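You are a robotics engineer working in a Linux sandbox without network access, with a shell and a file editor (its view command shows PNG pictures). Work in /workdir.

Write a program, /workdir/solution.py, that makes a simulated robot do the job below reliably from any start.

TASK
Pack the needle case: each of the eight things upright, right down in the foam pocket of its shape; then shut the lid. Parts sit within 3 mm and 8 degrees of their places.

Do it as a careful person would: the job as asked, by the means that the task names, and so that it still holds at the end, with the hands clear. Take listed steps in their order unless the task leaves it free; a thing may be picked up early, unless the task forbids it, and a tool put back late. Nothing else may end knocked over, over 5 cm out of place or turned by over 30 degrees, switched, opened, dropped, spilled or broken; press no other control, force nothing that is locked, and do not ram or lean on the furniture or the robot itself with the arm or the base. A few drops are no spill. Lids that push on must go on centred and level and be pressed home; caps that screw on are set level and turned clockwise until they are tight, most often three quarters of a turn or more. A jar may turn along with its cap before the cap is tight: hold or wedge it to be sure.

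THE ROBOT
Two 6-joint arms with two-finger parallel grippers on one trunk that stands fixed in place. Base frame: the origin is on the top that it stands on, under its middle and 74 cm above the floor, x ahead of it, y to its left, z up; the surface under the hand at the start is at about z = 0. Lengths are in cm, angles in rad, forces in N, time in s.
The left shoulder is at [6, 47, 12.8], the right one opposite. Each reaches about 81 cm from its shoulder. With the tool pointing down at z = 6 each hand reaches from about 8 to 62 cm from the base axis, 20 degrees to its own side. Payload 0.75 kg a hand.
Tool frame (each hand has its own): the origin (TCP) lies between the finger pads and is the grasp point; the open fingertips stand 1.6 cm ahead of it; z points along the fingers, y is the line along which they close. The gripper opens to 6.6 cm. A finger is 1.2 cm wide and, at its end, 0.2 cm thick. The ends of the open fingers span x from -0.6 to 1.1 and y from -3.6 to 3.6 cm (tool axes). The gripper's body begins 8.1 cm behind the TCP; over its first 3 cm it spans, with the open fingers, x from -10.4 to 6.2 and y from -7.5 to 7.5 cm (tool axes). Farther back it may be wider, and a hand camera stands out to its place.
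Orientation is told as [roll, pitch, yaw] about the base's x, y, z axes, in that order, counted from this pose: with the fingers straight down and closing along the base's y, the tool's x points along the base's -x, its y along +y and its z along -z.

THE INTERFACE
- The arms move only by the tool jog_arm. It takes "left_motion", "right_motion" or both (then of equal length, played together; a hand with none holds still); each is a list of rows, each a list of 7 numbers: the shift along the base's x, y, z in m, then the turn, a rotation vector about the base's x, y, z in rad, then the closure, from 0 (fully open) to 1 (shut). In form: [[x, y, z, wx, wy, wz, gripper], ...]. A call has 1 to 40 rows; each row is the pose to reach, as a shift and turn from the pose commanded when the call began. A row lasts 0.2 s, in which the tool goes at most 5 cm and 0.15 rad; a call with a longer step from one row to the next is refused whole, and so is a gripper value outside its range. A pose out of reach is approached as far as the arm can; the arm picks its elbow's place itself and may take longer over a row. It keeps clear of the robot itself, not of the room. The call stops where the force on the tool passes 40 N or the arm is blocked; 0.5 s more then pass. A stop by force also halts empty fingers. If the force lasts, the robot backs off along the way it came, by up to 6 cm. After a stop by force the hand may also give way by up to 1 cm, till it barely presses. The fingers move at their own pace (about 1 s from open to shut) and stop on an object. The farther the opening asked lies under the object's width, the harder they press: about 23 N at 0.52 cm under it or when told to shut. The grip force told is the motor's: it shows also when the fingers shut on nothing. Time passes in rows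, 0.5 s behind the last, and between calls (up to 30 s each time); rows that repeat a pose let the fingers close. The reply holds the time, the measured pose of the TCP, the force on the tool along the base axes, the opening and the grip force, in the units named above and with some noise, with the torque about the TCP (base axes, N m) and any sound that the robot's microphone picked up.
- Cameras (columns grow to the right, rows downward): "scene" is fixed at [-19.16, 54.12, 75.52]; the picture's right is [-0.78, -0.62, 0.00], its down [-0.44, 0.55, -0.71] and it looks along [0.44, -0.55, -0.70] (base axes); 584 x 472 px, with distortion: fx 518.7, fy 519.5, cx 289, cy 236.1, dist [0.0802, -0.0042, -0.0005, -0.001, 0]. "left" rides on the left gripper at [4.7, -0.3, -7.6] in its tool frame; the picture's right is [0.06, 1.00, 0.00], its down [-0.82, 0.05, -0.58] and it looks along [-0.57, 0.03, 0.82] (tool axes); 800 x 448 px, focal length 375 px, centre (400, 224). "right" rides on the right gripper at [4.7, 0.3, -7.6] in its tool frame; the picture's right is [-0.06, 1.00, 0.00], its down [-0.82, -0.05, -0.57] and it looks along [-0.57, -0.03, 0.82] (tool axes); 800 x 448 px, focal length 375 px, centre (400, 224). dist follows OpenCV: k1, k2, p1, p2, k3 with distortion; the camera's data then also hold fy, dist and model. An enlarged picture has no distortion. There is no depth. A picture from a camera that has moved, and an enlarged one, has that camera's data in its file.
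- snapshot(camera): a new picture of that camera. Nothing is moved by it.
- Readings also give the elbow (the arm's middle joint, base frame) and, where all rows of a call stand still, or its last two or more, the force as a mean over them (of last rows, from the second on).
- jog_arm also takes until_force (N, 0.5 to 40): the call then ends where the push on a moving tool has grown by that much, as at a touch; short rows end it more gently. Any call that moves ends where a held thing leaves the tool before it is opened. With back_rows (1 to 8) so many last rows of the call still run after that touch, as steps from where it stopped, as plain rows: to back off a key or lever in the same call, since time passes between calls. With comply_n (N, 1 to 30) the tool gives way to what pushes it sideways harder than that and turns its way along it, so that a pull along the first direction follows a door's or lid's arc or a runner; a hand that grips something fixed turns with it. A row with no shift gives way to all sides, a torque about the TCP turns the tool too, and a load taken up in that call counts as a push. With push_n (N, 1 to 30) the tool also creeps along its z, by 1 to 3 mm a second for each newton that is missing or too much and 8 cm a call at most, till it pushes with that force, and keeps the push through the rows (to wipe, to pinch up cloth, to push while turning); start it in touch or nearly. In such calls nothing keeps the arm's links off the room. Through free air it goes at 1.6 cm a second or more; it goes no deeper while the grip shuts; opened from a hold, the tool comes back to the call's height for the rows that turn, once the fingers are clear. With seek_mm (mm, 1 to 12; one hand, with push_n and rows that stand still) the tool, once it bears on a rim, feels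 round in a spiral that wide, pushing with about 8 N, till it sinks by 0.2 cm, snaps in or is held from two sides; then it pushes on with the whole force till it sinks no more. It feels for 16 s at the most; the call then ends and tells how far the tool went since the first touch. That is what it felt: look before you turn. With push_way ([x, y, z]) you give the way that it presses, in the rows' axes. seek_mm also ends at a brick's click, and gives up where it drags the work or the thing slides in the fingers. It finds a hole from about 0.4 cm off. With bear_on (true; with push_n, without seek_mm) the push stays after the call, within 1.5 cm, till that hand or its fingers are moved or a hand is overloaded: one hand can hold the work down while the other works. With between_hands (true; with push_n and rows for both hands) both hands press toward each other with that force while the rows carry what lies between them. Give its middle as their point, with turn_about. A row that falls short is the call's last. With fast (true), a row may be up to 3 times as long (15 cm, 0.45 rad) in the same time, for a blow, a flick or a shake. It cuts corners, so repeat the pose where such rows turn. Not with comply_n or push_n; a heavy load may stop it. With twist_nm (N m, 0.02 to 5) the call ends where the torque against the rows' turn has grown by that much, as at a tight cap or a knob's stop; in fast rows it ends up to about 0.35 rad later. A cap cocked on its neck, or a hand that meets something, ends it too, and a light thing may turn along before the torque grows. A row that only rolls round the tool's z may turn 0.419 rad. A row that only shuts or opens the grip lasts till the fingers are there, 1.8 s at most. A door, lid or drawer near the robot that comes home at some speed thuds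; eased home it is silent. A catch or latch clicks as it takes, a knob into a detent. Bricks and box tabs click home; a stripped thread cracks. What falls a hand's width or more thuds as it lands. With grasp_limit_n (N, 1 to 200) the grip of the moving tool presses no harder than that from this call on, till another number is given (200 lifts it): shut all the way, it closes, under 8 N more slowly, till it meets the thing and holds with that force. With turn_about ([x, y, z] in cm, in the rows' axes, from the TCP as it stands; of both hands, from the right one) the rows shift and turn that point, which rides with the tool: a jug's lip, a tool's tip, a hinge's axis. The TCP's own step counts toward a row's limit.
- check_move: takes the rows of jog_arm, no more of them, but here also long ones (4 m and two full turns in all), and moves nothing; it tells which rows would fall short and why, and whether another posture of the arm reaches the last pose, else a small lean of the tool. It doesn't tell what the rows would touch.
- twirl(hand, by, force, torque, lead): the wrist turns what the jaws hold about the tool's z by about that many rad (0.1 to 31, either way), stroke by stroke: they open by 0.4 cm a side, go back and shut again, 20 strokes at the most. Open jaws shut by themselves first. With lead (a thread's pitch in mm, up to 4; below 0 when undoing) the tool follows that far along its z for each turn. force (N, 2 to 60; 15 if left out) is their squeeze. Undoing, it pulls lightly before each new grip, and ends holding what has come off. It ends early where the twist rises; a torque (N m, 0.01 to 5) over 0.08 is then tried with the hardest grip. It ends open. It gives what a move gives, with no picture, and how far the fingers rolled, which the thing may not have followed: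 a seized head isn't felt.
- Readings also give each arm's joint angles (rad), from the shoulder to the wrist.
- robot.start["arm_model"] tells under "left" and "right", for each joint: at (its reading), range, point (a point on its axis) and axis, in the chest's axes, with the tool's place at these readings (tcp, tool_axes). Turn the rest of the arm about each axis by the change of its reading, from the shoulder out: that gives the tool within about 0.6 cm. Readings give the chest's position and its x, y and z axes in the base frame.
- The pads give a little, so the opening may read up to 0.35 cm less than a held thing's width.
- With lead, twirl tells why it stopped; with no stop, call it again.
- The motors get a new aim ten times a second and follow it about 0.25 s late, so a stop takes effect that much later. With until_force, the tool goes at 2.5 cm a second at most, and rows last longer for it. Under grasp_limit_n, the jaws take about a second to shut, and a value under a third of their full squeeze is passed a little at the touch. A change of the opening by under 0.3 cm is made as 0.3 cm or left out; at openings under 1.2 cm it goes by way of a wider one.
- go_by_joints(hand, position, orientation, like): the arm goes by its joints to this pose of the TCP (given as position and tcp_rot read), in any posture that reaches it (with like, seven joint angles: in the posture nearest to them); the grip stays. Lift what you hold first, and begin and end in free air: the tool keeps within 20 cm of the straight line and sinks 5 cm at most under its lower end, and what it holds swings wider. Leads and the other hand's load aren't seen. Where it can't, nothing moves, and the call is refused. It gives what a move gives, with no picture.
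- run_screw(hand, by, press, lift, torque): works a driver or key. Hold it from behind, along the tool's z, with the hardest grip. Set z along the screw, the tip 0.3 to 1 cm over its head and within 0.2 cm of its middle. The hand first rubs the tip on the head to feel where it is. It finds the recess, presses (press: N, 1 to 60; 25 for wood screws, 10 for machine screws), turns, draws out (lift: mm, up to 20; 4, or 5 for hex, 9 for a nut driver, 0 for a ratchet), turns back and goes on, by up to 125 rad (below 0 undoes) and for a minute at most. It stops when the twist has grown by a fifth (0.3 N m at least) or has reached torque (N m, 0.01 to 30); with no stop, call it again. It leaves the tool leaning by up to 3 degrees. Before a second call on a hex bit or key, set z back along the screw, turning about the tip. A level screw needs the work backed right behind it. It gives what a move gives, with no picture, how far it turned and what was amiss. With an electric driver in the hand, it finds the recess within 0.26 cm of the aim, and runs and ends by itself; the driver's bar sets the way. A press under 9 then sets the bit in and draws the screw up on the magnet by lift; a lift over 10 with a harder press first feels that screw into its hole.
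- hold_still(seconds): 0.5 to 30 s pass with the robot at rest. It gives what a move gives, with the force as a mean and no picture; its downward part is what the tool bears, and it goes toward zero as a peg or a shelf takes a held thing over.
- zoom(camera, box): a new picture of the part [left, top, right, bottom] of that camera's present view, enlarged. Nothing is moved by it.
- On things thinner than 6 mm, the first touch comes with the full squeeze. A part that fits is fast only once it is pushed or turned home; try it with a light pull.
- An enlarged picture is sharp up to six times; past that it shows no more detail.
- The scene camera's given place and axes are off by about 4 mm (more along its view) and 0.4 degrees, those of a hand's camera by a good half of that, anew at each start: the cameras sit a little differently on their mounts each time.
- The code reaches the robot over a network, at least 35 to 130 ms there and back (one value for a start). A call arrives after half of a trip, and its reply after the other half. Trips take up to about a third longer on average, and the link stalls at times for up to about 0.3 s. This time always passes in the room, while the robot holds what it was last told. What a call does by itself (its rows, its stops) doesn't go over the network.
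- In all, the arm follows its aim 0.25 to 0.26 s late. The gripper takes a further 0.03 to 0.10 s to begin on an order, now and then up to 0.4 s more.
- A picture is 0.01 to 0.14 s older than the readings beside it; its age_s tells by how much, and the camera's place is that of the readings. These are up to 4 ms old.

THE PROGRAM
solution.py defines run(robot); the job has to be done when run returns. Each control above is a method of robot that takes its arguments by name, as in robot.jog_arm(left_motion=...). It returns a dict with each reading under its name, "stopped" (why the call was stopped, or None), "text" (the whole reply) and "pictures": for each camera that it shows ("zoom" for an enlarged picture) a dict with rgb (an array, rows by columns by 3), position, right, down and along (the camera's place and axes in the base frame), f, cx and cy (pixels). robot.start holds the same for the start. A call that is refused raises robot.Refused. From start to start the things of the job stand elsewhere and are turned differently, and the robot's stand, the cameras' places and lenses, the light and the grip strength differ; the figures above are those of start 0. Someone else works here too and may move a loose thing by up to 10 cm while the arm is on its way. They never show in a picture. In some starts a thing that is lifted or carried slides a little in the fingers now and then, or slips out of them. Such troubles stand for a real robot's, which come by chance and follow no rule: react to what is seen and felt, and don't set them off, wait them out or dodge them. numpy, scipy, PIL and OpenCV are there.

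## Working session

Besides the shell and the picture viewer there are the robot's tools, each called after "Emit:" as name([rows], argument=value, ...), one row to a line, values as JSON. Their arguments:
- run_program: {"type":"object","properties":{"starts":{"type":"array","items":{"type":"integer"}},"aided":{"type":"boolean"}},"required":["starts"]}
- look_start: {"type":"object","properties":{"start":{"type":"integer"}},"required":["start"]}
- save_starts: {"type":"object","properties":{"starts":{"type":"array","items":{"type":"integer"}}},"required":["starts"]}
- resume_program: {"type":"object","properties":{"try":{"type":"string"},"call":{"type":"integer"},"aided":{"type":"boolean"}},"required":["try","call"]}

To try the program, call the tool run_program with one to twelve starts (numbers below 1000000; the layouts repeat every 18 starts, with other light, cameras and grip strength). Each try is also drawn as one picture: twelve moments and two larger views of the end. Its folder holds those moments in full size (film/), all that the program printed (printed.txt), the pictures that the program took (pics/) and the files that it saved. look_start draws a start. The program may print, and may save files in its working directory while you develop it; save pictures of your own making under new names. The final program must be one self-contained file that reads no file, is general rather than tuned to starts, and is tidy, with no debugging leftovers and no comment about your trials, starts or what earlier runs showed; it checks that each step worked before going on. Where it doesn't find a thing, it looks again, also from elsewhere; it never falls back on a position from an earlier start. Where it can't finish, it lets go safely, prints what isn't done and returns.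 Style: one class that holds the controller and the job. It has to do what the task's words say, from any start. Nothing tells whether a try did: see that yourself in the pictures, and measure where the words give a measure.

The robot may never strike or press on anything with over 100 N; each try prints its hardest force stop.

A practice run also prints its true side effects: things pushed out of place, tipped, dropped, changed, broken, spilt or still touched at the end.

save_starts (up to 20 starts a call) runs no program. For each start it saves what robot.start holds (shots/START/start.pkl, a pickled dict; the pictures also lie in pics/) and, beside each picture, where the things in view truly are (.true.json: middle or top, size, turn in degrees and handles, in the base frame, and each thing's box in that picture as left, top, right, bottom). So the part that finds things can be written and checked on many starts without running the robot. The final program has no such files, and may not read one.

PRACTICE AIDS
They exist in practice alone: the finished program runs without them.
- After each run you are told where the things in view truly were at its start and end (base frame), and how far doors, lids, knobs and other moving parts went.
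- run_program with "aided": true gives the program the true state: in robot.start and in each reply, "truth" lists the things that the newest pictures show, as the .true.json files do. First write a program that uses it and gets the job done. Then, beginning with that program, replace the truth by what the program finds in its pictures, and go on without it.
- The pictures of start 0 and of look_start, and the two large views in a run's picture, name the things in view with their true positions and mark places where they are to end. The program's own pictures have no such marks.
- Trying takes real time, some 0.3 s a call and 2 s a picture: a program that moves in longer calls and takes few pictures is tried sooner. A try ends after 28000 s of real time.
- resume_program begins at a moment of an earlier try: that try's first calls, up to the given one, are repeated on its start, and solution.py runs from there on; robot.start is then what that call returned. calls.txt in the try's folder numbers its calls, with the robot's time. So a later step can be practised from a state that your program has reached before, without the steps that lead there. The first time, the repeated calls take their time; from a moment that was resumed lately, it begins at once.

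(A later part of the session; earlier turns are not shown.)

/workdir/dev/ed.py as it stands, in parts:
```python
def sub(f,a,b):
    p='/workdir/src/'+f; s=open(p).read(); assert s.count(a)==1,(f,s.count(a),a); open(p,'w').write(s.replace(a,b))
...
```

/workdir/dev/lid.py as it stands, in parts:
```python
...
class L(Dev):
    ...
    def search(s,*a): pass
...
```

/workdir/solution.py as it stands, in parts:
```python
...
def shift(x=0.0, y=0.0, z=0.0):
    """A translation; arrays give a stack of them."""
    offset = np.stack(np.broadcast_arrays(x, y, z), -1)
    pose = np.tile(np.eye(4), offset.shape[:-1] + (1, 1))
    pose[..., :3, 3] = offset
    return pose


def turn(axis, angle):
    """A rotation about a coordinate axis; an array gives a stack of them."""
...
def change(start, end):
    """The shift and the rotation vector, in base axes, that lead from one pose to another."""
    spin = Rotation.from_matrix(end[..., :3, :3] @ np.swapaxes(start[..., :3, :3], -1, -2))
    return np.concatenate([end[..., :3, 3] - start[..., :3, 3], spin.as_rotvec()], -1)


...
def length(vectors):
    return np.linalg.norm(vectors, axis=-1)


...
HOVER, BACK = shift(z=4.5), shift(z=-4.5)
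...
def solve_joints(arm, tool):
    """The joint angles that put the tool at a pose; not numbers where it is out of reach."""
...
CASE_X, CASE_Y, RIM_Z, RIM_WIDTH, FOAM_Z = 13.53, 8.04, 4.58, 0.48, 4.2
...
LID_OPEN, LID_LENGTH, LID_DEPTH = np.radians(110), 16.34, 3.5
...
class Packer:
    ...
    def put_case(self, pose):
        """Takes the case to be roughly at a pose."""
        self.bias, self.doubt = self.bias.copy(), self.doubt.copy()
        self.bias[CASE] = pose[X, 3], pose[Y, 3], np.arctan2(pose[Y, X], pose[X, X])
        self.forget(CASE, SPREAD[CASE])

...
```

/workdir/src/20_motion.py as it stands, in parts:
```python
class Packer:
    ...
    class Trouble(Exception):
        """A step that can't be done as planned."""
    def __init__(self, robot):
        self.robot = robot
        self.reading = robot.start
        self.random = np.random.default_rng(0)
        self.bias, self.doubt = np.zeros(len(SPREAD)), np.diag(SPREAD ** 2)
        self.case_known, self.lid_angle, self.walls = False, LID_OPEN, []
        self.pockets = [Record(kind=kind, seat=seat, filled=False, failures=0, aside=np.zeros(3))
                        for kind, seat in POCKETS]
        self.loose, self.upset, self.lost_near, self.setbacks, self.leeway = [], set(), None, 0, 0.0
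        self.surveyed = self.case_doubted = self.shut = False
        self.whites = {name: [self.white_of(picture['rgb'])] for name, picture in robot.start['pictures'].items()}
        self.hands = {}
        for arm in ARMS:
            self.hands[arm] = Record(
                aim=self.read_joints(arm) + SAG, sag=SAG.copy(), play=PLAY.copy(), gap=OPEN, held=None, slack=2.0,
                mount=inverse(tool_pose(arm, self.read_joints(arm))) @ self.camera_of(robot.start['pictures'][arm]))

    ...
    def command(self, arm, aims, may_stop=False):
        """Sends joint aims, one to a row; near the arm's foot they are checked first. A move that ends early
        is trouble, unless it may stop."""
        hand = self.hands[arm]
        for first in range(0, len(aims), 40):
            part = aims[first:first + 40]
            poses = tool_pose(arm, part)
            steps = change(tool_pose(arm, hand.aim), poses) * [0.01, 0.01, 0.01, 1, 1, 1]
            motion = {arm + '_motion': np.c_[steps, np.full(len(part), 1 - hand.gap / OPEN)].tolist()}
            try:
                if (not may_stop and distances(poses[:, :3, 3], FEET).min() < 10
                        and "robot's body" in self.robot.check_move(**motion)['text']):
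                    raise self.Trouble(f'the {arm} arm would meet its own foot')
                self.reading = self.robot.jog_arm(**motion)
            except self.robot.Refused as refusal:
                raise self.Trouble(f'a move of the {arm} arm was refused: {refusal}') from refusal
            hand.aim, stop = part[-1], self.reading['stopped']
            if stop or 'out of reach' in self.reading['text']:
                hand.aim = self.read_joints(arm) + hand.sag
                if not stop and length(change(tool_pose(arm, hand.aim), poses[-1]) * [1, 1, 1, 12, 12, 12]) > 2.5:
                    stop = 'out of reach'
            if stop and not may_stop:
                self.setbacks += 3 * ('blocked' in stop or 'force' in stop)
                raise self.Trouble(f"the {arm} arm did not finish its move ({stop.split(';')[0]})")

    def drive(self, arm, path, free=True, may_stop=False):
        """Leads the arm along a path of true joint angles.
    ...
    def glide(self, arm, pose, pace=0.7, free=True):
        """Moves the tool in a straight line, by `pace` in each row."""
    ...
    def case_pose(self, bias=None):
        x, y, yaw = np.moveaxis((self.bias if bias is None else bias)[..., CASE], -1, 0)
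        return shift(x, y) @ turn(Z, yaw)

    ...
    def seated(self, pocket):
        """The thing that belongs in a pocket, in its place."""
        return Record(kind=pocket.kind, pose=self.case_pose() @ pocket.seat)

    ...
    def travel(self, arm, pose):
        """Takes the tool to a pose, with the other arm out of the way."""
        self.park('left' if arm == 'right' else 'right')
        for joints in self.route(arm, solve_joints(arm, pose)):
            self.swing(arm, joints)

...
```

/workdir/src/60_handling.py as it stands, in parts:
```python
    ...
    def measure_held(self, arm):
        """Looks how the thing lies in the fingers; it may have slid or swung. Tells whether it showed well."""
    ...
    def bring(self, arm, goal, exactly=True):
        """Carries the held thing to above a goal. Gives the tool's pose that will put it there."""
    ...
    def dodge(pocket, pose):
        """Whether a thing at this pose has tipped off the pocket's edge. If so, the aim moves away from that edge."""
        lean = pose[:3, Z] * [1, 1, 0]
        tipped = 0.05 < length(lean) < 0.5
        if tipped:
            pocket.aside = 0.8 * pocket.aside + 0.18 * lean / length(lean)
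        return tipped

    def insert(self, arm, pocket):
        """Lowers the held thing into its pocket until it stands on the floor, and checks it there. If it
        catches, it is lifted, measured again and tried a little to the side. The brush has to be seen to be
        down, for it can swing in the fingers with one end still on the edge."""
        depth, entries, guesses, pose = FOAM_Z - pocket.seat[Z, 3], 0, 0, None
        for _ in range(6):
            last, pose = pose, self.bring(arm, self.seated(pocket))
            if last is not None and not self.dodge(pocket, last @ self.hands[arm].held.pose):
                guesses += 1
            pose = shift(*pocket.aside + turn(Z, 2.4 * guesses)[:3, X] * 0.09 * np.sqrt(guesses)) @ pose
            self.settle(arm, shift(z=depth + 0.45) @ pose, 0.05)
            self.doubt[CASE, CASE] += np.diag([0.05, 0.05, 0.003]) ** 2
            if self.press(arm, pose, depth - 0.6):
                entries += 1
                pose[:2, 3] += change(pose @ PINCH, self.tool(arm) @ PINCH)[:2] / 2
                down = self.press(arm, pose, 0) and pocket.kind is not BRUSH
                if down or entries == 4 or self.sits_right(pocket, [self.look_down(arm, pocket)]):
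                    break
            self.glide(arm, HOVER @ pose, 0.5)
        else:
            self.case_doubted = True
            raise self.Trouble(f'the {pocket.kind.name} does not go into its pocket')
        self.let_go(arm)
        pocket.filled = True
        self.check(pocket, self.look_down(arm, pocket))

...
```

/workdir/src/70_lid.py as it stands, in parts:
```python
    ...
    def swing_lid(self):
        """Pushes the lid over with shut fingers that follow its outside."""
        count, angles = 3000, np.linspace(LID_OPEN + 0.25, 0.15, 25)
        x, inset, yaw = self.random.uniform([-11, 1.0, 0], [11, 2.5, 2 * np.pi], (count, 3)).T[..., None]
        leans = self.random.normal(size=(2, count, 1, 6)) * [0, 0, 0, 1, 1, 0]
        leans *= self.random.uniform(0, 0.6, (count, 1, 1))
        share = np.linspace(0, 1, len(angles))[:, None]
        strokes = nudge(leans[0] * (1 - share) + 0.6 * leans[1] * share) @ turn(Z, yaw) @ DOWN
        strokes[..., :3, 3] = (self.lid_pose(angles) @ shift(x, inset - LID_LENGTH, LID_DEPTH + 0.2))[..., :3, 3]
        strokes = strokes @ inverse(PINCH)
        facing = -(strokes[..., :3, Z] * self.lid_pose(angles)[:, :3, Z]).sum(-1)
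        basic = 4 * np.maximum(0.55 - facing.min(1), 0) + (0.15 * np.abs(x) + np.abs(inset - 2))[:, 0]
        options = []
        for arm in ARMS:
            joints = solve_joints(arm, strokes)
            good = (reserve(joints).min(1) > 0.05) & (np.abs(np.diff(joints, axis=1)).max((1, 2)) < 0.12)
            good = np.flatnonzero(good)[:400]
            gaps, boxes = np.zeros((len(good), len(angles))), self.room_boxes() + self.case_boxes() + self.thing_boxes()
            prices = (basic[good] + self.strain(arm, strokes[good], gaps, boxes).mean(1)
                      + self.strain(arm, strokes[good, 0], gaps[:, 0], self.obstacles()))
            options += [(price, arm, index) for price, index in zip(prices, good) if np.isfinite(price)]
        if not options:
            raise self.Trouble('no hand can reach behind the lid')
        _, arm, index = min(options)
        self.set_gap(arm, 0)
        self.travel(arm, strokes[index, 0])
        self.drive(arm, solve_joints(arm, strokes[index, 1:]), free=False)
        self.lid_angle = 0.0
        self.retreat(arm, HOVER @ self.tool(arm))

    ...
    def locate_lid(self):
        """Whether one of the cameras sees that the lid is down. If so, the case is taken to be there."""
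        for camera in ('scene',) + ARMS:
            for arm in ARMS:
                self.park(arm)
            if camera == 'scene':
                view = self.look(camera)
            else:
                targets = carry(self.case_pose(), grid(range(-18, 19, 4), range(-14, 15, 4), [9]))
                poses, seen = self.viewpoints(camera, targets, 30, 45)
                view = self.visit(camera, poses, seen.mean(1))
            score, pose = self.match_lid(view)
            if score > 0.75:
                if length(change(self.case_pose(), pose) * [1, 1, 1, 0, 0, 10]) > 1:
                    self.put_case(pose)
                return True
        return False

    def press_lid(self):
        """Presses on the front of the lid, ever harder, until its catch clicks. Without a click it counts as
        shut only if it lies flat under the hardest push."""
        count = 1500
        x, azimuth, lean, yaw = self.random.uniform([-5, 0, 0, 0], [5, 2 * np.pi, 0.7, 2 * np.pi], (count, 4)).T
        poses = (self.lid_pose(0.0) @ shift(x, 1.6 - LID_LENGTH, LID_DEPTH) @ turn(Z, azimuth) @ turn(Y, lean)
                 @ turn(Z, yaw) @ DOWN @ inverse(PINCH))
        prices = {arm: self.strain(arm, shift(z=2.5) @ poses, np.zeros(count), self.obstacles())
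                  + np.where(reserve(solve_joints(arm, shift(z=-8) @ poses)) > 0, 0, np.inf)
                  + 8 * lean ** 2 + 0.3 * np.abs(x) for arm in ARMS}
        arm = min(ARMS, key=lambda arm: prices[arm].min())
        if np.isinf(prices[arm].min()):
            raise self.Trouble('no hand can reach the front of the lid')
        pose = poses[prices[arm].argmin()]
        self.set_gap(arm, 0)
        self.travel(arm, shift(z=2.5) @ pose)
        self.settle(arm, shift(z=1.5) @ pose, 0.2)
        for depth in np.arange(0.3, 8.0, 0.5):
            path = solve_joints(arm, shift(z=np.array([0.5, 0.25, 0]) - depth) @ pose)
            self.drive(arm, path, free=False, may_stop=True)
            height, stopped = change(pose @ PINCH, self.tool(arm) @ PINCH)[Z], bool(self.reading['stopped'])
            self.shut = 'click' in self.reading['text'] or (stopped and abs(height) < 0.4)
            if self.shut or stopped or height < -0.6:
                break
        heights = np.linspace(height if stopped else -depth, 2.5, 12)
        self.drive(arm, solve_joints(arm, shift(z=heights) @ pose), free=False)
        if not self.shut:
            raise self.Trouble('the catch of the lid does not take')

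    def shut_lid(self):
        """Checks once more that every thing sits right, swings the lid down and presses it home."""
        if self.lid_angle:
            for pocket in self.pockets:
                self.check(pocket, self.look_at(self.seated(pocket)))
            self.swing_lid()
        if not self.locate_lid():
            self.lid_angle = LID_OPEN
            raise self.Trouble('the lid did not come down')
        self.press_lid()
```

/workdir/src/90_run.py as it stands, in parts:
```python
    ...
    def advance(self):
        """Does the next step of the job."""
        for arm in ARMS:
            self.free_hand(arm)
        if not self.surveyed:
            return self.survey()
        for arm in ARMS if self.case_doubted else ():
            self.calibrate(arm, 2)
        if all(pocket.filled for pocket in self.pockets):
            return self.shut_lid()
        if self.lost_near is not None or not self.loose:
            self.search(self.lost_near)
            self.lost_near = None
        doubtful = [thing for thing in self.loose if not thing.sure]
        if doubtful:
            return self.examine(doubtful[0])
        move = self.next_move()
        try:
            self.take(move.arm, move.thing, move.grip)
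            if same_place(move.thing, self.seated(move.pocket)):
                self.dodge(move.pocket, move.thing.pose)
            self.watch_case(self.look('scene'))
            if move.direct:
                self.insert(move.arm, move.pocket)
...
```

```bash
cd /workdir && cat dev/lid.py dev/bias.py dev/whole.py dev/ed.py dev/build.sh; ls runs | tail -8
```

```text
import sys; sys.path.insert(0,'/workdir/dev')
from wrap import *
class L(Dev):
    pics=False; rec=None
    def search(s,*a): pass
    def check(s,*a): pass
    def look_at(s,*a): pass
    def calibrate(s,arm,count): super().calibrate(arm,4)
    def match_lid(s,view):
        sc,P=super().match_lid(view); s.rec.append('%s %.2f %s'%(view.camera,sc,change(s.case_pose(),P)[[0,1,5]]*[1,1,57])); return sc,P
    def drive(s,arm,path,free=True,may_stop=False):
        super().drive(arm,path,free,may_stop)
        if may_stop:
            h=(s.tool(arm)@PINCH)[2,3]; f=s.reading[arm+'_ft_force']
            s.rec.append('%.0f/%.2f%s%s'%(f[2],h,'C' if 'click' in s.reading['text'] else '','STOP' if s.reading['stopped'] else ''))
def run(robot):
    d=L(robot); d.rec=[]
    d.survey()
    for k in d.pockets: k.filled=True
    d.loose=[t for t in d.loose]
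    for i in range(3):
        d.attempt(d.shut_lid); d.rec.append('|')
        if d.shut: break
    for arm in ARMS: d.attempt(d.free_hand,arm); d.attempt(d.park,arm)
    print('LID',d.shut,*d.rec)
import sys,os; sys.path.insert(0,'/workdir/dev')
from wrap import *
class Off(Dev):
    """practice only: a lasting error of the aim at each pocket"""
    def survey(s):
        super().survey(); r=np.random.default_rng(int(abs(s.bias[CASE][0])*1000))
        for k in s.pockets:
            a=r.uniform(0,7); e=np.array([np.cos(a),np.sin(a),0])*.25
            if k.kind.turns==2: e=k.seat[:3,X]*r.choice([-.35,.35])
            k.error=s.case_pose()[:3,:3]@e
    def bring(s,arm,goal,exactly=True):
        pose=super().bring(arm,goal,exactly)
        return shift(*s.now.error)@pose if exactly else pose
    def insert(s,arm,pocket): s.now=pocket; s.p('INSERT error',pocket.error,'aside',pocket.aside); super().insert(arm,pocket)
    def dodge(s,pocket,pose):
        t=Packer.dodge(pocket,pose); s.p('DODGE',t,pose[:2,Z],'left',(pocket.error+pocket.aside)[:2]); return t
def run(robot):
    d=Off(robot)
    try: d.work()
    except Exception: traceback.print_exc(file=LOG); print(traceback.format_exc()[-400:])
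    d.p('END',[int(k.filled) for k in d.pockets],d.shut,'setbacks',d.setbacks,'cpu %.0f'%time.process_time())
    print('END',sum(k.filled for k in d.pockets),d.shut,'setbacks',d.setbacks)
    pickle.dump({k:v for k,v in d.__dict__.items() if k in('bias','doubt','walls','whites')},open('state.pkl','wb'))
import sys; sys.path.insert(0,'/workdir/dev')
from wrap import *
def run(robot):
    d=Dev(robot)
    try: d.work()
    except Exception: traceback.print_exc(file=LOG); print(traceback.format_exc()[-400:])
    d.p('END',[int(k.filled) for k in d.pockets],d.shut,'setbacks',d.setbacks,'cpu %.0f'%time.process_time())
    print('END',sum(k.filled for k in d.pockets),d.shut,'setbacks',d.setbacks)
    pickle.dump({k:v for k,v in d.__dict__.items() if k in('bias','doubt','walls','whites')},open('state.pkl','wb'))
def sub(f,a,b):
    p='/workdir/src/'+f; s=open(p).read(); assert s.count(a)==1,(f,s.count(a),a); open(p,'w').write(s.replace(a,b))
def cut(f,a,b,new):
    """replaces from the start of a up to (not including) b"""
    p='/workdir/src/'+f; s=open(p).read(); assert s.count(a)==1,(f,s.count(a),a); i=s.index(a); j=s.index(b,i+1) if b else len(s); open(p,'w').write(s[:i]+new+s[j:])
#!/bin/bash
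cd /workdir; cat src/*.py > packer.py; python3 -c "import packer"
043_start2026
043_start2027
044_start2024
044_start2028
044_start2030
044_start2031
044_start2032
044_start2033
```

```bash
cd /workdir && grep -h -o -i ".\{50\}click.\{40\}" runs/04[0-4]_*/* 2>/dev/null | sort | uniq -c | sort -rn | head -5; cat dev/wrap.py | head -80
```

```text
import sys, time, pickle, traceback, builtins; sys.path.insert(0,'/workdir')
from packer import *
import packer
np.set_printoptions(precision=2,suppress=True,linewidth=200)
NAME={k.name:k for k in KINDS}
LOG=open('log.txt','w')
def log(*a): print(*a,file=LOG,flush=True)
packer.print=log
def short(k): return k.name.split()[-1]
class Spy:
    """counts calls and keeps the newest truth"""
    def __init__(s,r): s.r=r; s.start=r.start; s.n=0; s.truth=r.start.get('truth'); s.Refused=r.Refused; s.case=[t for t in s.truth or [] if t['name']=='needle case']
    def __getattr__(s,name):
        def f(**kw):
            s.n+=1; o=getattr(s.r,name)(**kw)
            if o.get('truth') is not None:
                s.truth=o['truth']; c=[t for t in s.truth if t['name']=='needle case']
                if c and s.case and (c[0]['centre'],c[0]['yaw'])!=(s.case[0]['centre'],s.case[0]['yaw']): log(f'[{s.n}] TRUECASE moved',s.case[0]['centre'],s.case[0]['yaw'],c[0]['centre'],c[0]['yaw'])
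                s.case=c or s.case
                for t in s.truth:
                    if 'now' in t and abs(t['now']-s.__dict__.get('lid',110))>.15: log(f'[{s.n}] LID',t['now']); s.lid=t['now']
            if o.get('stopped'): log(f'[{s.n}] STOPPED',o['stopped'][:90])
            t=[l for l in o['text'].split('\n') if 'every row' not in l and any(w in l for w in ('reach','sound','hear','click','thud'))]
            if t: log(f'[{s.n}] TEXT',t)
            return o
        return f
class Dev(Packer):
    pics=True; verbose=False
    def __init__(s,robot):
        super().__init__(Spy(robot)); s.k=0; s.lastfit=None
    def p(s,*a): log(f'[{s.robot.n}]',*a)
    def true_of(s,kind,near):
        c=[t for t in (s.robot.truth or []) if t['name']==kind.name]
        return min(c,key=lambda t:length(np.array(t['centre'])-near)) if c else None
    def look(s,camera):
        v=super().look(camera); v.n=s.robot.n; s.lastview=v; return v
    def look_closer(s,view,thing,*a):
        v=super().look_closer(view,thing,*a); v.n=s.robot.n; s.lastview=v; return v
    def save(s,view,tag,fits=(),case=False):
        if not s.pics: return
        im=np.clip(view.image[:,:,::-1]*1.2,0,255).astype(np.uint8).copy()
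        for f in fits:
            for P,uv,c in s.silhouette(view,f.kind,f.pose): cv2.polylines(im,[cv2.convexHull(np.clip(uv*16,-99999,99999).astype(np.int32))],True,(255,255,0),1,shift=4)
        if case and s.case_known:
            C=s.case_pose(); P,_,y=case_edges(carry(inverse(C),view.pose[:3,3])[0],[k for k in s.pockets if not k.filled]); P=carry(C,P); ok=s.shows(view,P,s.lid_boxes(s.lid_angle))
            for u in pixels_of(view,P[ok]): cv2.circle(im,(int(round(u[0])),int(round(u[1]))),1,(255,0,255),-1)
        cv2.imwrite(f'd{getattr(view,"n",0):04d}_{tag}.jpg',im,[cv2.IMWRITE_JPEG_QUALITY,80])
    def fit_case(s,view,guess=None):
        b=s.case_pose(); v0=view.pose.copy(); ok=super().fit_case(view,guess); n=packer.converge.last[2:]
        if n[1]>40 and (s.verbose or (not ok and n[1]>90) or length(change(b,s.case_pose())[:2])>.3): s.p('case',view.camera,ok,int(n[0]),n[1],'cam',change(v0,view.pose)*[1,1,1,57,57,57],'case',change(b,s.case_pose())[[0,1,5]]*[1,1,57])
        if (not ok and n[1]>80): s.save(view,'case',case=True)
        return ok
    def tell(s,t):
        m=middle(t); tr=s.true_of(t.kind,m); tilt=np.degrees(np.arccos(np.clip(t.pose[2,2],-1,1)))
        return '%s(%.1f,%.1f %.2f/%.1f%s%s%s%s)'%(short(t.kind),m[0],m[1],t.score,t.seen,'' if t.sure else '?','' if tilt<10 else ' UP%s'%t.pose[:3,2].round(1),' err%.1f'%length(m-tr['centre']) if tr else '',' WRONG%d'%tr['tilt'] if tr and abs(tr['tilt']-tilt)>10 else '')
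    def observe(s,view,*a):
        th=super().observe(view,*a)
        s.p('obs',view.camera,*map(s.tell,th)); s.save(view,'obs',th); return th
    def look_at(s,*a):
        v=super().look_at(*a); s.seenfrom=getattr(s,'seenfrom',[])[-2:]+[v]; return v
    def examine(s,thing):
        n=len(s.loose)
        try: super().examine(thing)
        finally:
            ok=len(s.loose)==n
            s.p('EXAMINE',s.tell(s.loose[-1]) if ok else 'lost',*['%.3f-%.2f'%(f.merit,s.sinking(f)) for f in s.fits[-5:]])
            for v in s.seenfrom: s.save(v,'exam',s.loose[-1:] if ok else [s.lastfit])
            if s.pics: pickle.dump(dict(views=[{k:(x.astype(np.float16) if k=='image' else x) for k,x in vars(v).items() if k not in('smooth','masks')} for v in s.seenfrom],thing=(thing.kind.name,thing.pose),bias=s.bias,filled=[k.filled for k in s.pockets],truth=s.true_of(thing.kind,middle(thing))),open(f'exam{s.robot.n}.pkl','wb'))
    def fit_thing(s,*a,**k):
        f=super().fit_thing(*a,**k); s.prevfit=s.lastfit; s.lastfit=f; s.fits=getattr(s,'fits',[])[-5:]+[f]; return f
    def measure_held(s,arm):
        h=s.hands[arm].held; b=h.pose.copy()
        try: return super().measure_held(arm)
        finally:
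            if s.holding(arm) and not sys.exc_info()[0]:
                v=s.lastview; f=Record(kind=h.kind,pose=v.pose@inverse(v.mount)@h.pose); m=middle(f); tr=s.true_of(h.kind,m); A,B=s.prevfit,s.lastfit; Hh=shift(z=h.kind.half[2])
                s.p('held',short(h.kind),'SLIP' if h.anchor is h.pose else '','%.2f/%d/%.2f %.2f/%d/%.2f'%(A.score,A.fitting,A.share,B.score,B.fitting,B.share),'d',change(b@Hh,h.pose@Hh)[[0,1,2,4]]*[1,1,1,57],*(['err',s.rel(m)-s.trel(tr['centre']),'tilt %.1f vs'%np.degrees(np.arccos(min(1,f.pose[2,2]))),tr['tilt']] if tr else []))
                s.save(v,'held',[f],True)
    def rel(s,m): return carry(inverse(s.case_pose()),m)[0]
    def trel(s,m): return carry(inverse(truecase(s.robot.case)),m)[0]
```

```bash
cd /workdir && python3 - <<'E'
import sys; sys.path.insert(0,'dev')
from ed import *
sub('70_lid.py','''        """Whether one of the cameras sees that the lid is down. If so, the case is taken to be there."""
        for camera in''','''        """Whether one of the cameras sees that the lid is down. If the case seems to have moved, the hands'
        cameras have the last word on where it is, for they are the better calibrated."""
        sighted = None
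        for camera in''')
sub('70_lid.py','''            if score > 0.75:
                if length(change(self.case_pose(), pose) * [1, 1, 1, 0, 0, 10]) > 1:
                    self.put_case(pose)
                return True
        return False
''','''            if score > 0.75:
                if length(change(self.case_pose(), pose) * [1, 1, 1, 0, 0, 10]) < 1:
                    return True
                sighted = pose
                if camera != 'scene':
                    break
        if sighted is not None:
            self.put_case(sighted)
        return sighted is not None
''')
sub('70_lid.py','''        self.travel(arm, strokes[index, 0])
''','''        self.travel(arm, strokes[index, 0])
        self.clicked = False
''')
sub('70_lid.py','''            self.shut = 'click' in self.reading['text'] or (stopped and abs(height) < 0.4)
            if self.shut or stopped or height < -0.6:
                break
        heights = np.linspace(height if stopped else -depth, 2.5, 12)
        self.drive(arm, solve_joints(arm, shift(z=heights) @ pose), free=False)
        if not self.shut:
            raise self.Trouble('the catch of the lid does not take')
''','''            if self.clicked or stopped or height < -0.6:
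                break
        heights = np.linspace(height if stopped else -depth, 2.5, 12)
        self.drive(arm, solve_joints(arm, shift(z=heights) @ pose), free=False)
        if not self.clicked and not (stopped and abs(height) < 0.4):
            raise self.Trouble('the catch of the lid does not take')
''')
sub('70_lid.py','''        self.press_lid()
''','''        if not self.clicked:
            self.press_lid()
        self.shut = True
''')
sub('20_motion.py','''self.surveyed = self.case_doubted = self.shut = False''','''self.surveyed = self.case_doubted = self.clicked = self.shut = False''')
sub('20_motion.py','''            hand.aim, stop = part[-1], self.reading['stopped']
''','''            hand.aim, stop = part[-1], self.reading['stopped']
            self.clicked |= 'click' in self.reading['text']
''')
sub('60_handling.py','''        depth, entries, guesses, pose = FOAM_Z - pocket.seat[Z, 3], 0, 0, None
        for _ in range(6):
            last, pose = pose, self.bring(arm, self.seated(pocket))
            if last is not None and not self.dodge(pocket, last @ self.hands[arm].held.pose):
                guesses += 1
            pose = shift(*pocket.aside + turn(Z, 2.4 * guesses)[:3, X] * 0.09 * np.sqrt(guesses)) @ pose
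''','''        depth, entries, guesses = FOAM_Z - pocket.seat[Z, 3], 0, 0
        for _ in range(6):
            pose = self.bring(arm, self.seated(pocket))
            pose = shift(*pocket.aside + turn(Z, 2.4 * guesses)[:3, X] * 0.09 * np.sqrt(guesses)) @ pose
''')
sub('60_handling.py','''            self.glide(arm, HOVER @ pose, 0.5)
        else:
''','''            self.glide(arm, HOVER @ pose, 0.5)
            self.measure_held(arm)
            guesses += not self.dodge(pocket, pose @ self.hands[arm].held.pose)
        else:
''')
sub('90_run.py','''        if all(pocket.filled for pocket in self.pockets):
            return self.shut_lid()
        if self.lost_near is not None or not self.loose:
            self.search(self.lost_near)
            self.lost_near = None
''','''        if self.lost_near is not None or not self.loose:
            self.search(self.lost_near)
            self.lost_near = None
        if all(pocket.filled for pocket in self.pockets):
            return self.shut_lid()
''')
E
bash dev/build.sh; awk 'length>120' src/*.py; cp dev/lid.py solution.py; sed -n 55,115p src/70_lid.py
```

```text
        for camera in ('scene',) + ARMS:
            for arm in ARMS:
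                self.park(arm)
            if camera == 'scene':
                view = self.look(camera)
            else:
                targets = carry(self.case_pose(), grid(range(-18, 19, 4), range(-14, 15, 4), [9]))
                poses, seen = self.viewpoints(camera, targets, 30, 45)
                view = self.visit(camera, poses, seen.mean(1))
            score, pose = self.match_lid(view)
            if score > 0.75:
                if length(change(self.case_pose(), pose) * [1, 1, 1, 0, 0, 10]) < 1:
                    return True
                sighted = pose
                if camera != 'scene':
                    break
        if sighted is not None:
            self.put_case(sighted)
        return sighted is not None

    def press_lid(self):
        """Presses on the front of the lid, ever harder, until its catch clicks. Without a click it counts as
        shut only if it lies flat under the hardest push."""
        count = 1500
        x, azimuth, lean, yaw = self.random.uniform([-5, 0, 0, 0], [5, 2 * np.pi, 0.7, 2 * np.pi], (count, 4)).T
        poses = (self.lid_pose(0.0) @ shift(x, 1.6 - LID_LENGTH, LID_DEPTH) @ turn(Z, azimuth) @ turn(Y, lean)
                 @ turn(Z, yaw) @ DOWN @ inverse(PINCH))
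        prices = {arm: self.strain(arm, shift(z=2.5) @ poses, np.zeros(count), self.obstacles())
                  + np.where(reserve(solve_joints(arm, shift(z=-8) @ poses)) > 0, 0, np.inf)
                  + 8 * lean ** 2 + 0.3 * np.abs(x) for arm in ARMS}
        arm = min(ARMS, key=lambda arm: prices[arm].min())
        if np.isinf(prices[arm].min()):
            raise self.Trouble('no hand can reach the front of the lid')
        pose = poses[prices[arm].argmin()]
        self.set_gap(arm, 0)
        self.travel(arm, shift(z=2.5) @ pose)
        self.settle(arm, shift(z=1.5) @ pose, 0.2)
        for depth in np.arange(0.3, 8.0, 0.5):
            path = solve_joints(arm, shift(z=np.array([0.5, 0.25, 0]) - depth) @ pose)
            self.drive(arm, path, free=False, may_stop=True)
            height, stopped = change(pose @ PINCH, self.tool(arm) @ PINCH)[Z], bool(self.reading['stopped'])
            if self.clicked or stopped or height < -0.6:
                break
        heights = np.linspace(height if stopped else -depth, 2.5, 12)
        self.drive(arm, solve_joints(arm, shift(z=heights) @ pose), free=False)
        if not self.clicked and not (stopped and abs(height) < 0.4):
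            raise self.Trouble('the catch of the lid does not take')

    def shut_lid(self):
        """Checks once more that every thing sits right, swings the lid down and presses it home."""
        if self.lid_angle:
            for pocket in self.pockets:
                self.check(pocket, self.look_at(self.seated(pocket)))
            self.swing_lid()
        if not self.locate_lid():
            self.lid_angle = LID_OPEN
            raise self.Trouble('the lid did not come down')
        if not self.clicked:
            self.press_lid()
        self.shut = True
```

```bash
cd /workdir && grep -h "TEXT" runs/0[34]*/log.txt 2>/dev/null | sed 's/^\[[0-9]*\] //' | sed 's/[0-9.]\+/N/g' | cut -c1-160 | sort | uniq -c | sort -rn | head -12; for d in runs/04[0-3]_*; do [ -f $d/log.txt ] && echo $d $(grep -c -i click $d/log.txt); done | awk '{print $2}' | sort | uniq -c
```

```text
     59 TEXT ['heard: click']
      1 TEXT ['heard: thud']
     14 1
```

```bash
cd /workdir && python3 - <<'E'
import sys; sys.path.insert(0,'dev')
from ed import *
sub('70_lid.py','''        if not self.locate_lid():
            self.lid_angle = LID_OPEN
            raise self.Trouble('the lid did not come down')
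        if not self.clicked:
            self.press_lid()
''','''        if not self.clicked:
            if not self.locate_lid():
                self.lid_angle = LID_OPEN
                raise self.Trouble('the lid did not come down')
            self.press_lid()
''')
E
bash dev/build.sh; cp dev/lid.py solution.py
```

```text
(no output)
```

Emit:
run_program(starts=[2031,2049,2067,2085,2039,2057,2036,2037,2038,2040,2041,2042], aided=true)

```text
start 2031: the program ran to its end; ended at 178 s after 52 calls; force stops 0; side effects: none; picture: runs/045_start2031/film.png
truly, at the start (base frame, cm): needle case middle [36.9, -6.8, 2.3], turned 16.0 degrees; record weight middle [40.2, -37.6, 2.0], turned 64.0 degrees; record centre middle [36.3, 23.8, 1.3], turned -7.0 degrees; record centre middle [7.6, -28.6, 1.3], turned 36.0 degrees; stylus cleaner bottle middle [46.2, 32.1, 2.8], turned -146.0 degrees; record brush middle [45.9, -25.6, 1.7], turned 65.0 degrees; stylus box middle [27.8, 15.5, 1.7], turned 168.0 degrees; stylus box middle [22.1, -34.2, 1.7], turned -130.0 degrees; music drive middle [14.8, 16.2, 2.2], turned 107.0 degrees; needle case lid middle [32.8, 7.8, 11.6], turned to 110.0 degrees (shut 0.0, open 110.0)
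truly, at the end (base frame, cm): needle case middle [36.9, -6.8, 2.3], turned 16.0 degrees; record weight middle [40.2, -37.6, 2.0], turned 64.0 degrees; record centre middle [36.3, 23.8, 1.3], turned -7.0 degrees; record centre middle [7.6, -28.6, 1.3], turned 36.0 degrees; stylus cleaner bottle middle [46.2, 32.1, 2.8], turned -146.0 degrees; record brush middle [45.9, -25.6, 1.7], turned 65.0 degrees; stylus box middle [27.8, 15.5, 1.7], turned 168.0 degrees; stylus box middle [22.1, -34.2, 1.7], turned -130.0 degrees; music drive middle [14.8, 16.2, 2.2], turned 107.0 degrees; needle case lid middle [36.6, -5.6, 7.3], turned to -0.0 degrees (shut 0.0, open 110.0)
truly, parts that move: needle case lid turns from 0 (shut) to 110 (open) degrees: 110 at the start, -0 to 110 on the way, -0 at the end
LID True scene 0.95 [ 0.53 -0.78  0.  ] 10/8.31C |

start 2049: the program ran to its end; ended at 183 s after 52 calls; force stops 0; side effects: none; picture: runs/045_start2049/film.png
truly, at the start (base frame, cm): needle case middle [36.9, -6.8, 2.3], turned 16.0 degrees; record weight middle [40.2, -37.6, 2.0], turned 64.0 degrees; record centre middle [36.3, 23.8, 1.3], turned -7.0 degrees; record centre middle [7.6, -28.6, 1.3], turned 36.0 degrees; stylus cleaner bottle middle [46.2, 32.1, 2.8], turned -146.0 degrees; record brush middle [45.9, -25.6, 1.7], turned 65.0 degrees; stylus box middle [27.8, 15.5, 1.7], turned 168.0 degrees; stylus box middle [22.1, -34.2, 1.7], turned -130.0 degrees; music drive middle [14.8, 16.2, 2.2], turned 107.0 degrees; needle case lid middle [32.8, 7.8, 11.6], turned to 110.0 degrees (shut 0.0, open 110.0)
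truly, at the end (base frame, cm): needle case middle [36.9, -6.8, 2.3], turned 16.0 degrees; record weight middle [40.2, -37.6, 2.0], turned 64.0 degrees; record centre middle [36.3, 23.8, 1.3], turned -7.0 degrees; record centre middle [7.6, -28.6, 1.3], turned 36.0 degrees; stylus cleaner bottle middle [46.2, 32.1, 2.8], turned -146.0 degrees; record brush middle [45.9, -25.6, 1.7], turned 65.0 degrees; stylus box middle [27.8, 15.5, 1.7], turned 168.0 degrees; stylus box middle [22.1, -34.2, 1.7], turned -130.0 degrees; music drive middle [14.8, 16.2, 2.2], turned 107.0 degrees; needle case lid middle [36.6, -5.6, 7.3], turned to -0.0 degrees (shut 0.0, open 110.0)
truly, parts that move: needle case lid turns from 0 (shut) to 110 (open) degrees: 110 at the start, -0 to 110 on the way, -0 at the end
LID True scene 0.94 [ 0.08 -0.29  0.  ] 15/8.87 19/8.84 24/8.78 25/8.37C |

start 2067: the program ran to its end; ended at 182 s after 51 calls; force stops 0; side effects: none; picture: runs/045_start2067/film.png
truly, at the start (base frame, cm): needle case middle [36.9, -6.8, 2.3], turned 16.0 degrees; record weight middle [40.2, -37.6, 2.0], turned 64.0 degrees; record centre middle [36.3, 23.8, 1.3], turned -7.0 degrees; record centre middle [7.6, -28.6, 1.3], turned 36.0 degrees; stylus cleaner bottle middle [46.2, 32.1, 2.8], turned -146.0 degrees; record brush middle [45.9, -25.6, 1.7], turned 65.0 degrees; stylus box middle [27.8, 15.5, 1.7], turned 168.0 degrees; stylus box middle [22.1, -34.2, 1.7], turned -130.0 degrees; music drive middle [14.8, 16.2, 2.2], turned 107.0 degrees; needle case lid middle [32.8, 7.8, 11.6], turned to 110.0 degrees (shut 0.0, open 110.0)
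truly, at the end (base frame, cm): needle case middle [36.9, -6.8, 2.3], turned 16.0 degrees; record weight middle [40.2, -37.6, 2.0], turned 64.0 degrees; record centre middle [36.3, 23.8, 1.3], turned -7.0 degrees; record centre middle [7.6, -28.6, 1.3], turned 36.0 degrees; stylus cleaner bottle middle [46.2, 32.1, 2.8], turned -146.0 degrees; record brush middle [45.9, -25.6, 1.7], turned 65.0 degrees; stylus box middle [27.8, 15.5, 1.7], turned 168.0 degrees; stylus box middle [22.1, -34.2, 1.7], turned -130.0 degrees; music drive middle [14.8, 16.2, 2.2], turned 107.0 degrees; needle case lid middle [36.6, -5.6, 7.3], turned to -0.0 degrees (shut 0.0, open 110.0)
truly, parts that move: needle case lid turns from 0 (shut) to 110 (open) degrees: 110 at the start, -0 to 110 on the way, -0 at the end
LID True scene 0.95 [0.   0.   1.71] 15/8.82 16/8.36C |

start 2085: the program ran to its end; ended at 187 s after 55 calls; force stops 0; side effects: none; picture: runs/045_start2085/film.png
truly, at the start (base frame, cm): needle case middle [36.9, -6.8, 2.3], turned 16.0 degrees; record weight middle [40.2, -37.6, 2.0], turned 64.0 degrees; record centre middle [36.3, 23.8, 1.3], turned -7.0 degrees; record centre middle [7.6, -28.6, 1.3], turned 36.0 degrees; stylus cleaner bottle middle [46.2, 32.1, 2.8], turned -146.0 degrees; record brush middle [45.9, -25.6, 1.7], turned 65.0 degrees; stylus box middle [27.8, 15.5, 1.7], turned 168.0 degrees; stylus box middle [22.1, -34.2, 1.7], turned -130.0 degrees; music drive middle [14.8, 16.2, 2.2], turned 107.0 degrees; needle case lid middle [32.8, 7.8, 11.6], turned to 110.0 degrees (shut 0.0, open 110.0)
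truly, at the end (base frame, cm): needle case middle [36.9, -6.8, 2.3], turned 16.0 degrees; record weight middle [40.2, -37.6, 2.0], turned 64.0 degrees; record centre middle [36.3, 23.8, 1.3], turned -7.0 degrees; record centre middle [7.6, -28.6, 1.3], turned 36.0 degrees; stylus cleaner bottle middle [46.2, 32.1, 2.8], turned -146.0 degrees; record brush middle [45.9, -25.6, 1.7], turned 65.0 degrees; stylus box middle [27.8, 15.5, 1.7], turned 168.0 degrees; stylus box middle [22.1, -34.2, 1.7], turned -130.0 degrees; music drive middle [14.8, 16.2, 2.2], turned 107.0 degrees; needle case lid middle [36.6, -5.6, 7.3], turned to -0.0 degrees (shut 0.0, open 110.0)
truly, parts that move: needle case lid turns from 0 (shut) to 110 (open) degrees: 110 at the start, -0 to 110 on the way, -0 at the end
LID True scene 0.94 [0. 0. 0.] 13/8.80 15/8.37C |

start 2039: the program ran to its end; ended at 147 s after 45 calls; force stops 0; side effects: none; picture: runs/045_start2039/film.png
truly, at the start (base frame, cm): needle case middle [43.3, -4.7, 2.3], turned 61.0 degrees; record weight middle [22.6, -20.7, 2.0], turned -135.0 degrees; record centre middle [16.5, 34.0, 1.3], turned -8.0 degrees; record centre middle [38.3, -30.6, 1.3], turned 48.0 degrees; stylus cleaner bottle middle [31.4, 25.4, 2.8], turned -19.0 degrees; record brush middle [26.3, -32.9, 1.7], turned 175.0 degrees; stylus box middle [41.4, 37.0, 1.7], turned 89.0 degrees; stylus box middle [49.9, -31.5, 1.7], turned -56.0 degrees; music drive middle [23.9, 42.9, 2.2], turned 77.0 degrees
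truly, at the end (base frame, cm): needle case middle [43.3, -4.7, 2.3], turned 61.0 degrees; record weight middle [22.6, -20.7, 2.0], turned -135.0 degrees; record centre middle [16.5, 34.0, 1.3], turned -8.0 degrees; record centre middle [38.3, -30.6, 1.3], turned 48.0 degrees; stylus cleaner bottle middle [31.4, 25.4, 2.8], turned -19.0 degrees; record brush middle [26.3, -32.9, 1.7], turned 175.0 degrees; stylus box middle [41.4, 37.0, 1.7], turned 89.0 degrees; stylus box middle [49.9, -31.5, 1.7], turned -56.0 degrees; music drive middle [23.9, 42.9, 2.2], turned 77.0 degrees; needle case lid middle [42.2, -4.1, 7.3], turned to -0.0 degrees (shut 0.0, open 110.0)
truly, parts that move: needle case lid turns from 0 (shut) to 110 (open) degrees: 110 at the start, -0 to 110 on the way, -0 at the end
LID True scene 0.94 [0. 0. 0.] 6/8.29C |

start 2057: the program ran to its end; ended at 176 s after 56 calls; force stops 0; side effects: none; picture: runs/045_start2057/film.png
truly, at the start (base frame, cm): needle case middle [43.3, -4.7, 2.3], turned 61.0 degrees; record weight middle [22.6, -20.7, 2.0], turned -135.0 degrees; record centre middle [16.5, 34.0, 1.3], turned -8.0 degrees; record centre middle [38.3, -30.6, 1.3], turned 48.0 degrees; stylus cleaner bottle middle [31.4, 25.4, 2.8], turned -19.0 degrees; record brush middle [26.3, -32.9, 1.7], turned 175.0 degrees; stylus box middle [41.4, 37.0, 1.7], turned 89.0 degrees; stylus box middle [49.9, -31.5, 1.7], turned -56.0 degrees; music drive middle [23.9, 42.9, 2.2], turned 77.0 degrees; needle case lid middle [30.0, 2.6, 11.6], turned to 110.0 degrees (shut 0.0, open 110.0)
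truly, at the end (base frame, cm): needle case middle [43.3, -4.7, 2.3], turned 61.0 degrees; record weight middle [22.6, -20.7, 2.0], turned -135.0 degrees; record centre middle [16.5, 34.0, 1.3], turned -8.0 degrees; record centre middle [38.3, -30.6, 1.3], turned 48.0 degrees; stylus cleaner bottle middle [31.4, 25.4, 2.8], turned -19.0 degrees; record brush middle [26.3, -32.9, 1.7], turned 175.0 degrees; stylus box middle [41.4, 37.0, 1.7], turned 89.0 degrees; stylus box middle [49.9, -31.5, 1.7], turned -56.0 degrees; music drive middle [23.9, 42.9, 2.2], turned 77.0 degrees; needle case lid middle [42.2, -4.0, 7.3], turned to -0.0 degrees (shut 0.0, open 110.0)
truly, parts that move: needle case lid turns from 0 (shut) to 110 (open) degrees: 110 at the start, -0 to 110 on the way, -0 at the end
LID True scene 0.43 [ 6.87 -6.61 -1.71] left 0.93 [-0.15 -0.26  0.  ] 13/8.87 14/8.83 18/8.82 21/8.79 22/8.37C |

start 2036: the program ran to its end; ended at 180 s after 53 calls; force stops 0; side effects: none; picture: runs/045_start2036/film.png
truly, at the start (base frame, cm): needle case middle [32.9, -1.3, 2.3], turned 132.0 degrees; record weight middle [19.8, -25.1, 2.0], turned 69.0 degrees; record centre middle [30.7, 38.4, 1.3], turned 28.0 degrees; record centre middle [2.1, -21.3, 1.3], turned 156.0 degrees; stylus cleaner bottle middle [29.7, 19.3, 2.8], turned 121.0 degrees; record brush middle [44.2, -35.2, 1.7], turned -60.0 degrees; stylus box middle [51.0, 19.1, 1.7], turned -87.0 degrees; stylus box middle [34.4, -32.4, 1.7], turned -166.0 degrees; music drive middle [12.9, 18.2, 2.2], turned 36.0 degrees; needle case lid middle [21.7, -11.5, 11.6], turned to 110.0 degrees (shut 0.0, open 110.0)
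truly, at the end (base frame, cm): needle case middle [32.9, -1.3, 2.3], turned 132.0 degrees; record weight middle [19.8, -25.1, 2.0], turned 69.0 degrees; record centre middle [30.7, 38.4, 1.3], turned 28.0 degrees; record centre middle [2.1, -21.3, 1.3], turned 156.0 degrees; stylus cleaner bottle middle [29.7, 19.3, 2.8], turned 121.0 degrees; record brush middle [44.2, -35.2, 1.7], turned -60.0 degrees; stylus box middle [51.0, 19.1, 1.7], turned -87.0 degrees; stylus box middle [34.4, -32.4, 1.7], turned -166.0 degrees; music drive middle [12.9, 18.2, 2.2], turned 36.0 degrees; needle case lid middle [32.0, -2.2, 7.3], turned to -0.0 degrees (shut 0.0, open 110.0)
truly, parts that move: needle case lid turns from 0 (shut) to 110 (open) degrees: 110 at the start, -0 to 110 on the way, -0 at the end
LID True scene 0.95 [0. 0. 0.] 13/8.80 14/8.40C |

start 2037: the program ran to its end; ended at 172 s after 52 calls; force stops 0; side effects: none; picture: runs/045_start2037/film.png
truly, at the start (base frame, cm): needle case middle [36.1, 4.5, 2.3], turned 119.0 degrees; record weight middle [38.3, -27.3, 2.0], turned 141.0 degrees; record centre middle [11.5, 1.2, 1.3], turned 60.0 degrees; record centre middle [17.1, -14.9, 1.3], turned 142.0 degrees; stylus cleaner bottle middle [26.5, 37.1, 2.8], turned -115.0 degrees; record brush middle [28.6, -24.4, 1.7], turned 53.0 degrees; stylus box middle [47.8, 28.6, 1.7], turned 67.0 degrees; stylus box middle [47.3, -16.9, 1.7], turned 85.0 degrees; music drive middle [12.9, 10.1, 2.2], turned -142.0 degrees
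truly, at the end (base frame, cm): needle case middle [36.1, 4.5, 2.3], turned 119.0 degrees; record weight middle [38.3, -27.3, 2.0], turned 141.0 degrees; record centre middle [11.5, 1.2, 1.3], turned 60.0 degrees; record centre middle [17.1, -14.9, 1.3], turned 142.0 degrees; stylus cleaner bottle middle [26.5, 37.1, 2.8], turned -115.0 degrees; record brush middle [28.6, -24.4, 1.7], turned 53.0 degrees; stylus box middle [47.8, 28.6, 1.7], turned 67.0 degrees; stylus box middle [47.3, -16.9, 1.7], turned 85.0 degrees; music drive middle [12.9, 10.1, 2.2], turned -142.0 degrees; needle case lid middle [35.0, 3.9, 7.3], turned to -0.0 degrees (shut 0.0, open 110.0)
truly, parts that move: needle case lid turns from 0 (shut) to 110 (open) degrees: 110 at the start, -0 to 110 on the way, -0 at the end
LID True scene 0.94 [ 0.14 -0.26  0.  ] 7/8.37C |

start 2038: the program ran to its end; ended at 182 s after 51 calls; force stops 0; side effects: none; picture: runs/045_start2038/film.png
truly, at the start (base frame, cm): needle case middle [22.9, -1.2, 2.3], turned -158.0 degrees; record weight middle [40.1, -42.3, 2.0], turned -163.0 degrees; record centre middle [38.9, 20.9, 1.3], turned -167.0 degrees; record centre middle [28.0, -45.1, 1.3], turned -135.0 degrees; stylus cleaner bottle middle [23.8, 37.8, 2.8], turned -161.0 degrees; record brush middle [49.3, -9.8, 1.7], turned 84.0 degrees; stylus box middle [44.7, 32.5, 1.7], turned -119.0 degrees; stylus box middle [44.8, -26.4, 1.7], turned -36.0 degrees; music drive middle [50.7, 23.2, 2.2], turned 139.0 degrees; needle case lid middle [28.7, -15.3, 11.6], turned to 110.0 degrees (shut 0.0, open 110.0)
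truly, at the end (base frame, cm): needle case middle [22.9, -1.2, 2.3], turned -158.0 degrees; record weight middle [40.1, -42.3, 2.0], turned -163.0 degrees; record centre middle [38.9, 20.9, 1.3], turned -167.0 degrees; record centre middle [28.0, -45.1, 1.3], turned -135.0 degrees; stylus cleaner bottle middle [23.8, 37.8, 2.8], turned -161.0 degrees; record brush middle [49.3, -9.8, 1.7], turned 84.0 degrees; stylus box middle [44.7, 32.5, 1.7], turned -119.0 degrees; stylus box middle [44.8, -26.4, 1.7], turned -36.0 degrees; music drive middle [50.7, 23.2, 2.2], turned 139.0 degrees; needle case lid middle [23.4, -2.4, 7.3], turned to -0.0 degrees (shut 0.0, open 110.0)
truly, parts that move: needle case lid turns from 0 (shut) to 110 (open) degrees: 110 at the start, -0 to 110 on the way, -0 at the end
LID True scene 0.91 [ 0.12 -0.28  1.71] 15/8.72 16/8.32C |

start 2040: the program ran to its end; ended at 160 s after 50 calls; force stops 0; side effects: none; picture: runs/045_start2040/film.png
truly, at the start (base frame, cm): needle case middle [29.1, 0.6, 2.3], turned -159.0 degrees; record weight middle [5.8, -10.9, 2.0], turned -23.0 degrees; record centre middle [12.6, 25.2, 1.3], turned -88.0 degrees; record centre middle [20.7, -28.3, 1.3], turned -116.0 degrees; stylus cleaner bottle middle [28.3, 29.1, 2.8], turned -156.0 degrees; record brush middle [42.7, -24.1, 1.7], turned 132.0 degrees; stylus box middle [21.8, 25.8, 1.7], turned 131.0 degrees; stylus box middle [41.7, -37.6, 1.7], turned -120.0 degrees; music drive middle [34.8, 18.6, 2.2], turned -129.0 degrees; needle case lid middle [34.6, -13.6, 11.6], turned to 110.0 degrees (shut 0.0, open 110.0)
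truly, at the end (base frame, cm): needle case middle [29.1, 0.6, 2.3], turned -159.0 degrees; record weight middle [5.8, -10.9, 2.0], turned -23.0 degrees; record centre middle [12.6, 25.2, 1.3], turned -88.0 degrees; record centre middle [20.7, -28.3, 1.3], turned -116.0 degrees; stylus cleaner bottle middle [28.3, 29.1, 2.8], turned -156.0 degrees; record brush middle [42.7, -24.1, 1.7], turned 132.0 degrees; stylus box middle [21.8, 25.8, 1.7], turned 131.0 degrees; stylus box middle [41.7, -37.6, 1.7], turned -120.0 degrees; music drive middle [34.8, 18.6, 2.2], turned -129.0 degrees; needle case lid middle [29.5, -0.6, 7.3], turned to -0.0 degrees (shut 0.0, open 110.0)
truly, parts that move: needle case lid turns from 0 (shut) to 110 (open) degrees: 110 at the start, -0 to 110 on the way, -0 at the end
LID True scene 0.90 [ 0.39 -0.17  0.  ] 16/8.80 17/8.33C |

start 2041: the program ran to its end; ended at 163 s after 49 calls; force stops 0; side effects: none; picture: runs/045_start2041/film.png
truly, at the start (base frame, cm): needle case middle [37.2, 3.3, 2.3], turned -164.0 degrees; record weight middle [13.8, 4.2, 2.0], turned -172.0 degrees; record centre middle [5.1, 10.7, 1.3], turned 16.0 degrees; record centre middle [46.8, -15.3, 1.3], turned -148.0 degrees; stylus cleaner bottle middle [33.3, 33.2, 2.8], turned 19.0 degrees; record brush middle [7.0, -24.7, 1.7], turned -128.0 degrees; stylus box middle [21.9, 22.5, 1.7], turned -34.0 degrees; stylus box middle [13.1, -3.6, 1.7], turned 109.0 degrees; music drive middle [10.7, 34.0, 2.2], turned -72.0 degrees; needle case lid middle [41.3, -11.3, 11.6], turned to 110.0 degrees (shut 0.0, open 110.0)
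truly, at the end (base frame, cm): needle case middle [37.2, 3.3, 2.3], turned -164.0 degrees; record weight middle [13.8, 4.2, 2.0], turned -172.0 degrees; record centre middle [5.1, 10.7, 1.3], turned 16.0 degrees; record centre middle [46.8, -15.3, 1.3], turned -148.0 degrees; stylus cleaner bottle middle [33.3, 33.2, 2.8], turned 19.0 degrees; record brush middle [7.0, -24.7, 1.7], turned -128.0 degrees; stylus box middle [21.9, 22.5, 1.7], turned -34.0 degrees; stylus box middle [13.1, -3.6, 1.7], turned 109.0 degrees; music drive middle [10.7, 34.0, 2.2], turned -72.0 degrees; needle case lid middle [37.5, 2.1, 7.3], turned to -0.0 degrees (shut 0.0, open 110.0)
truly, parts that move: needle case lid turns from 0 (shut) to 110 (open) degrees: 110 at the start, -0 to 110 on the way, -0 at the end
LID True scene 0.92 [ 0.37 -0.21  0.  ] 12/8.29C |

start 2042: the program ran to its end; ended at 157 s after 49 calls; force stops 0; side effects: none; picture: runs/045_start2042/film.png
truly, at the start (base frame, cm): needle case middle [51.7, -5.8, 2.3], turned 154.0 degrees; record weight middle [38.1, -47.7, 2.0], turned -171.0 degrees; record centre middle [19.3, 33.4, 1.3], turned 87.0 degrees; record centre middle [23.3, -8.4, 1.3], turned -137.0 degrees; stylus cleaner bottle middle [51.7, 15.1, 2.8], turned -107.0 degrees; record brush middle [21.1, -20.7, 1.7], turned -19.0 degrees; stylus box middle [25.7, 9.4, 1.7], turned -123.0 degrees; stylus box middle [26.5, -34.4, 1.7], turned -99.0 degrees; music drive middle [36.2, 13.9, 2.2], turned 78.0 degrees; needle case lid middle [45.0, -19.4, 11.6], turned to 110.0 degrees (shut 0.0, open 110.0)
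truly, at the end (base frame, cm): needle case middle [51.7, -5.8, 2.3], turned 154.0 degrees; record weight middle [38.1, -47.7, 2.0], turned -171.0 degrees; record centre middle [19.3, 33.4, 1.3], turned 87.0 degrees; record centre middle [23.3, -8.4, 1.3], turned -137.0 degrees; stylus cleaner bottle middle [51.7, 15.1, 2.8], turned -107.0 degrees; record brush middle [21.1, -20.7, 1.7], turned -19.0 degrees; stylus box middle [26.5, -34.4, 1.7], turned -99.0 degrees; music drive middle [36.2, 13.9, 2.2], turned 78.0 degrees
truly, parts that move: needle case lid turns from 0 (shut) to 110 (open) degrees: 110 at the start, -0 to 110 on the way, -0 at the end
LID True scene 0.88 [ 0.14 -0.4   0.  ] 10/9.02 12/8.96 11/8.56C |
```

```bash
cd /workdir && cp dev/bias.py solution.py
```

```text
(no output)
```

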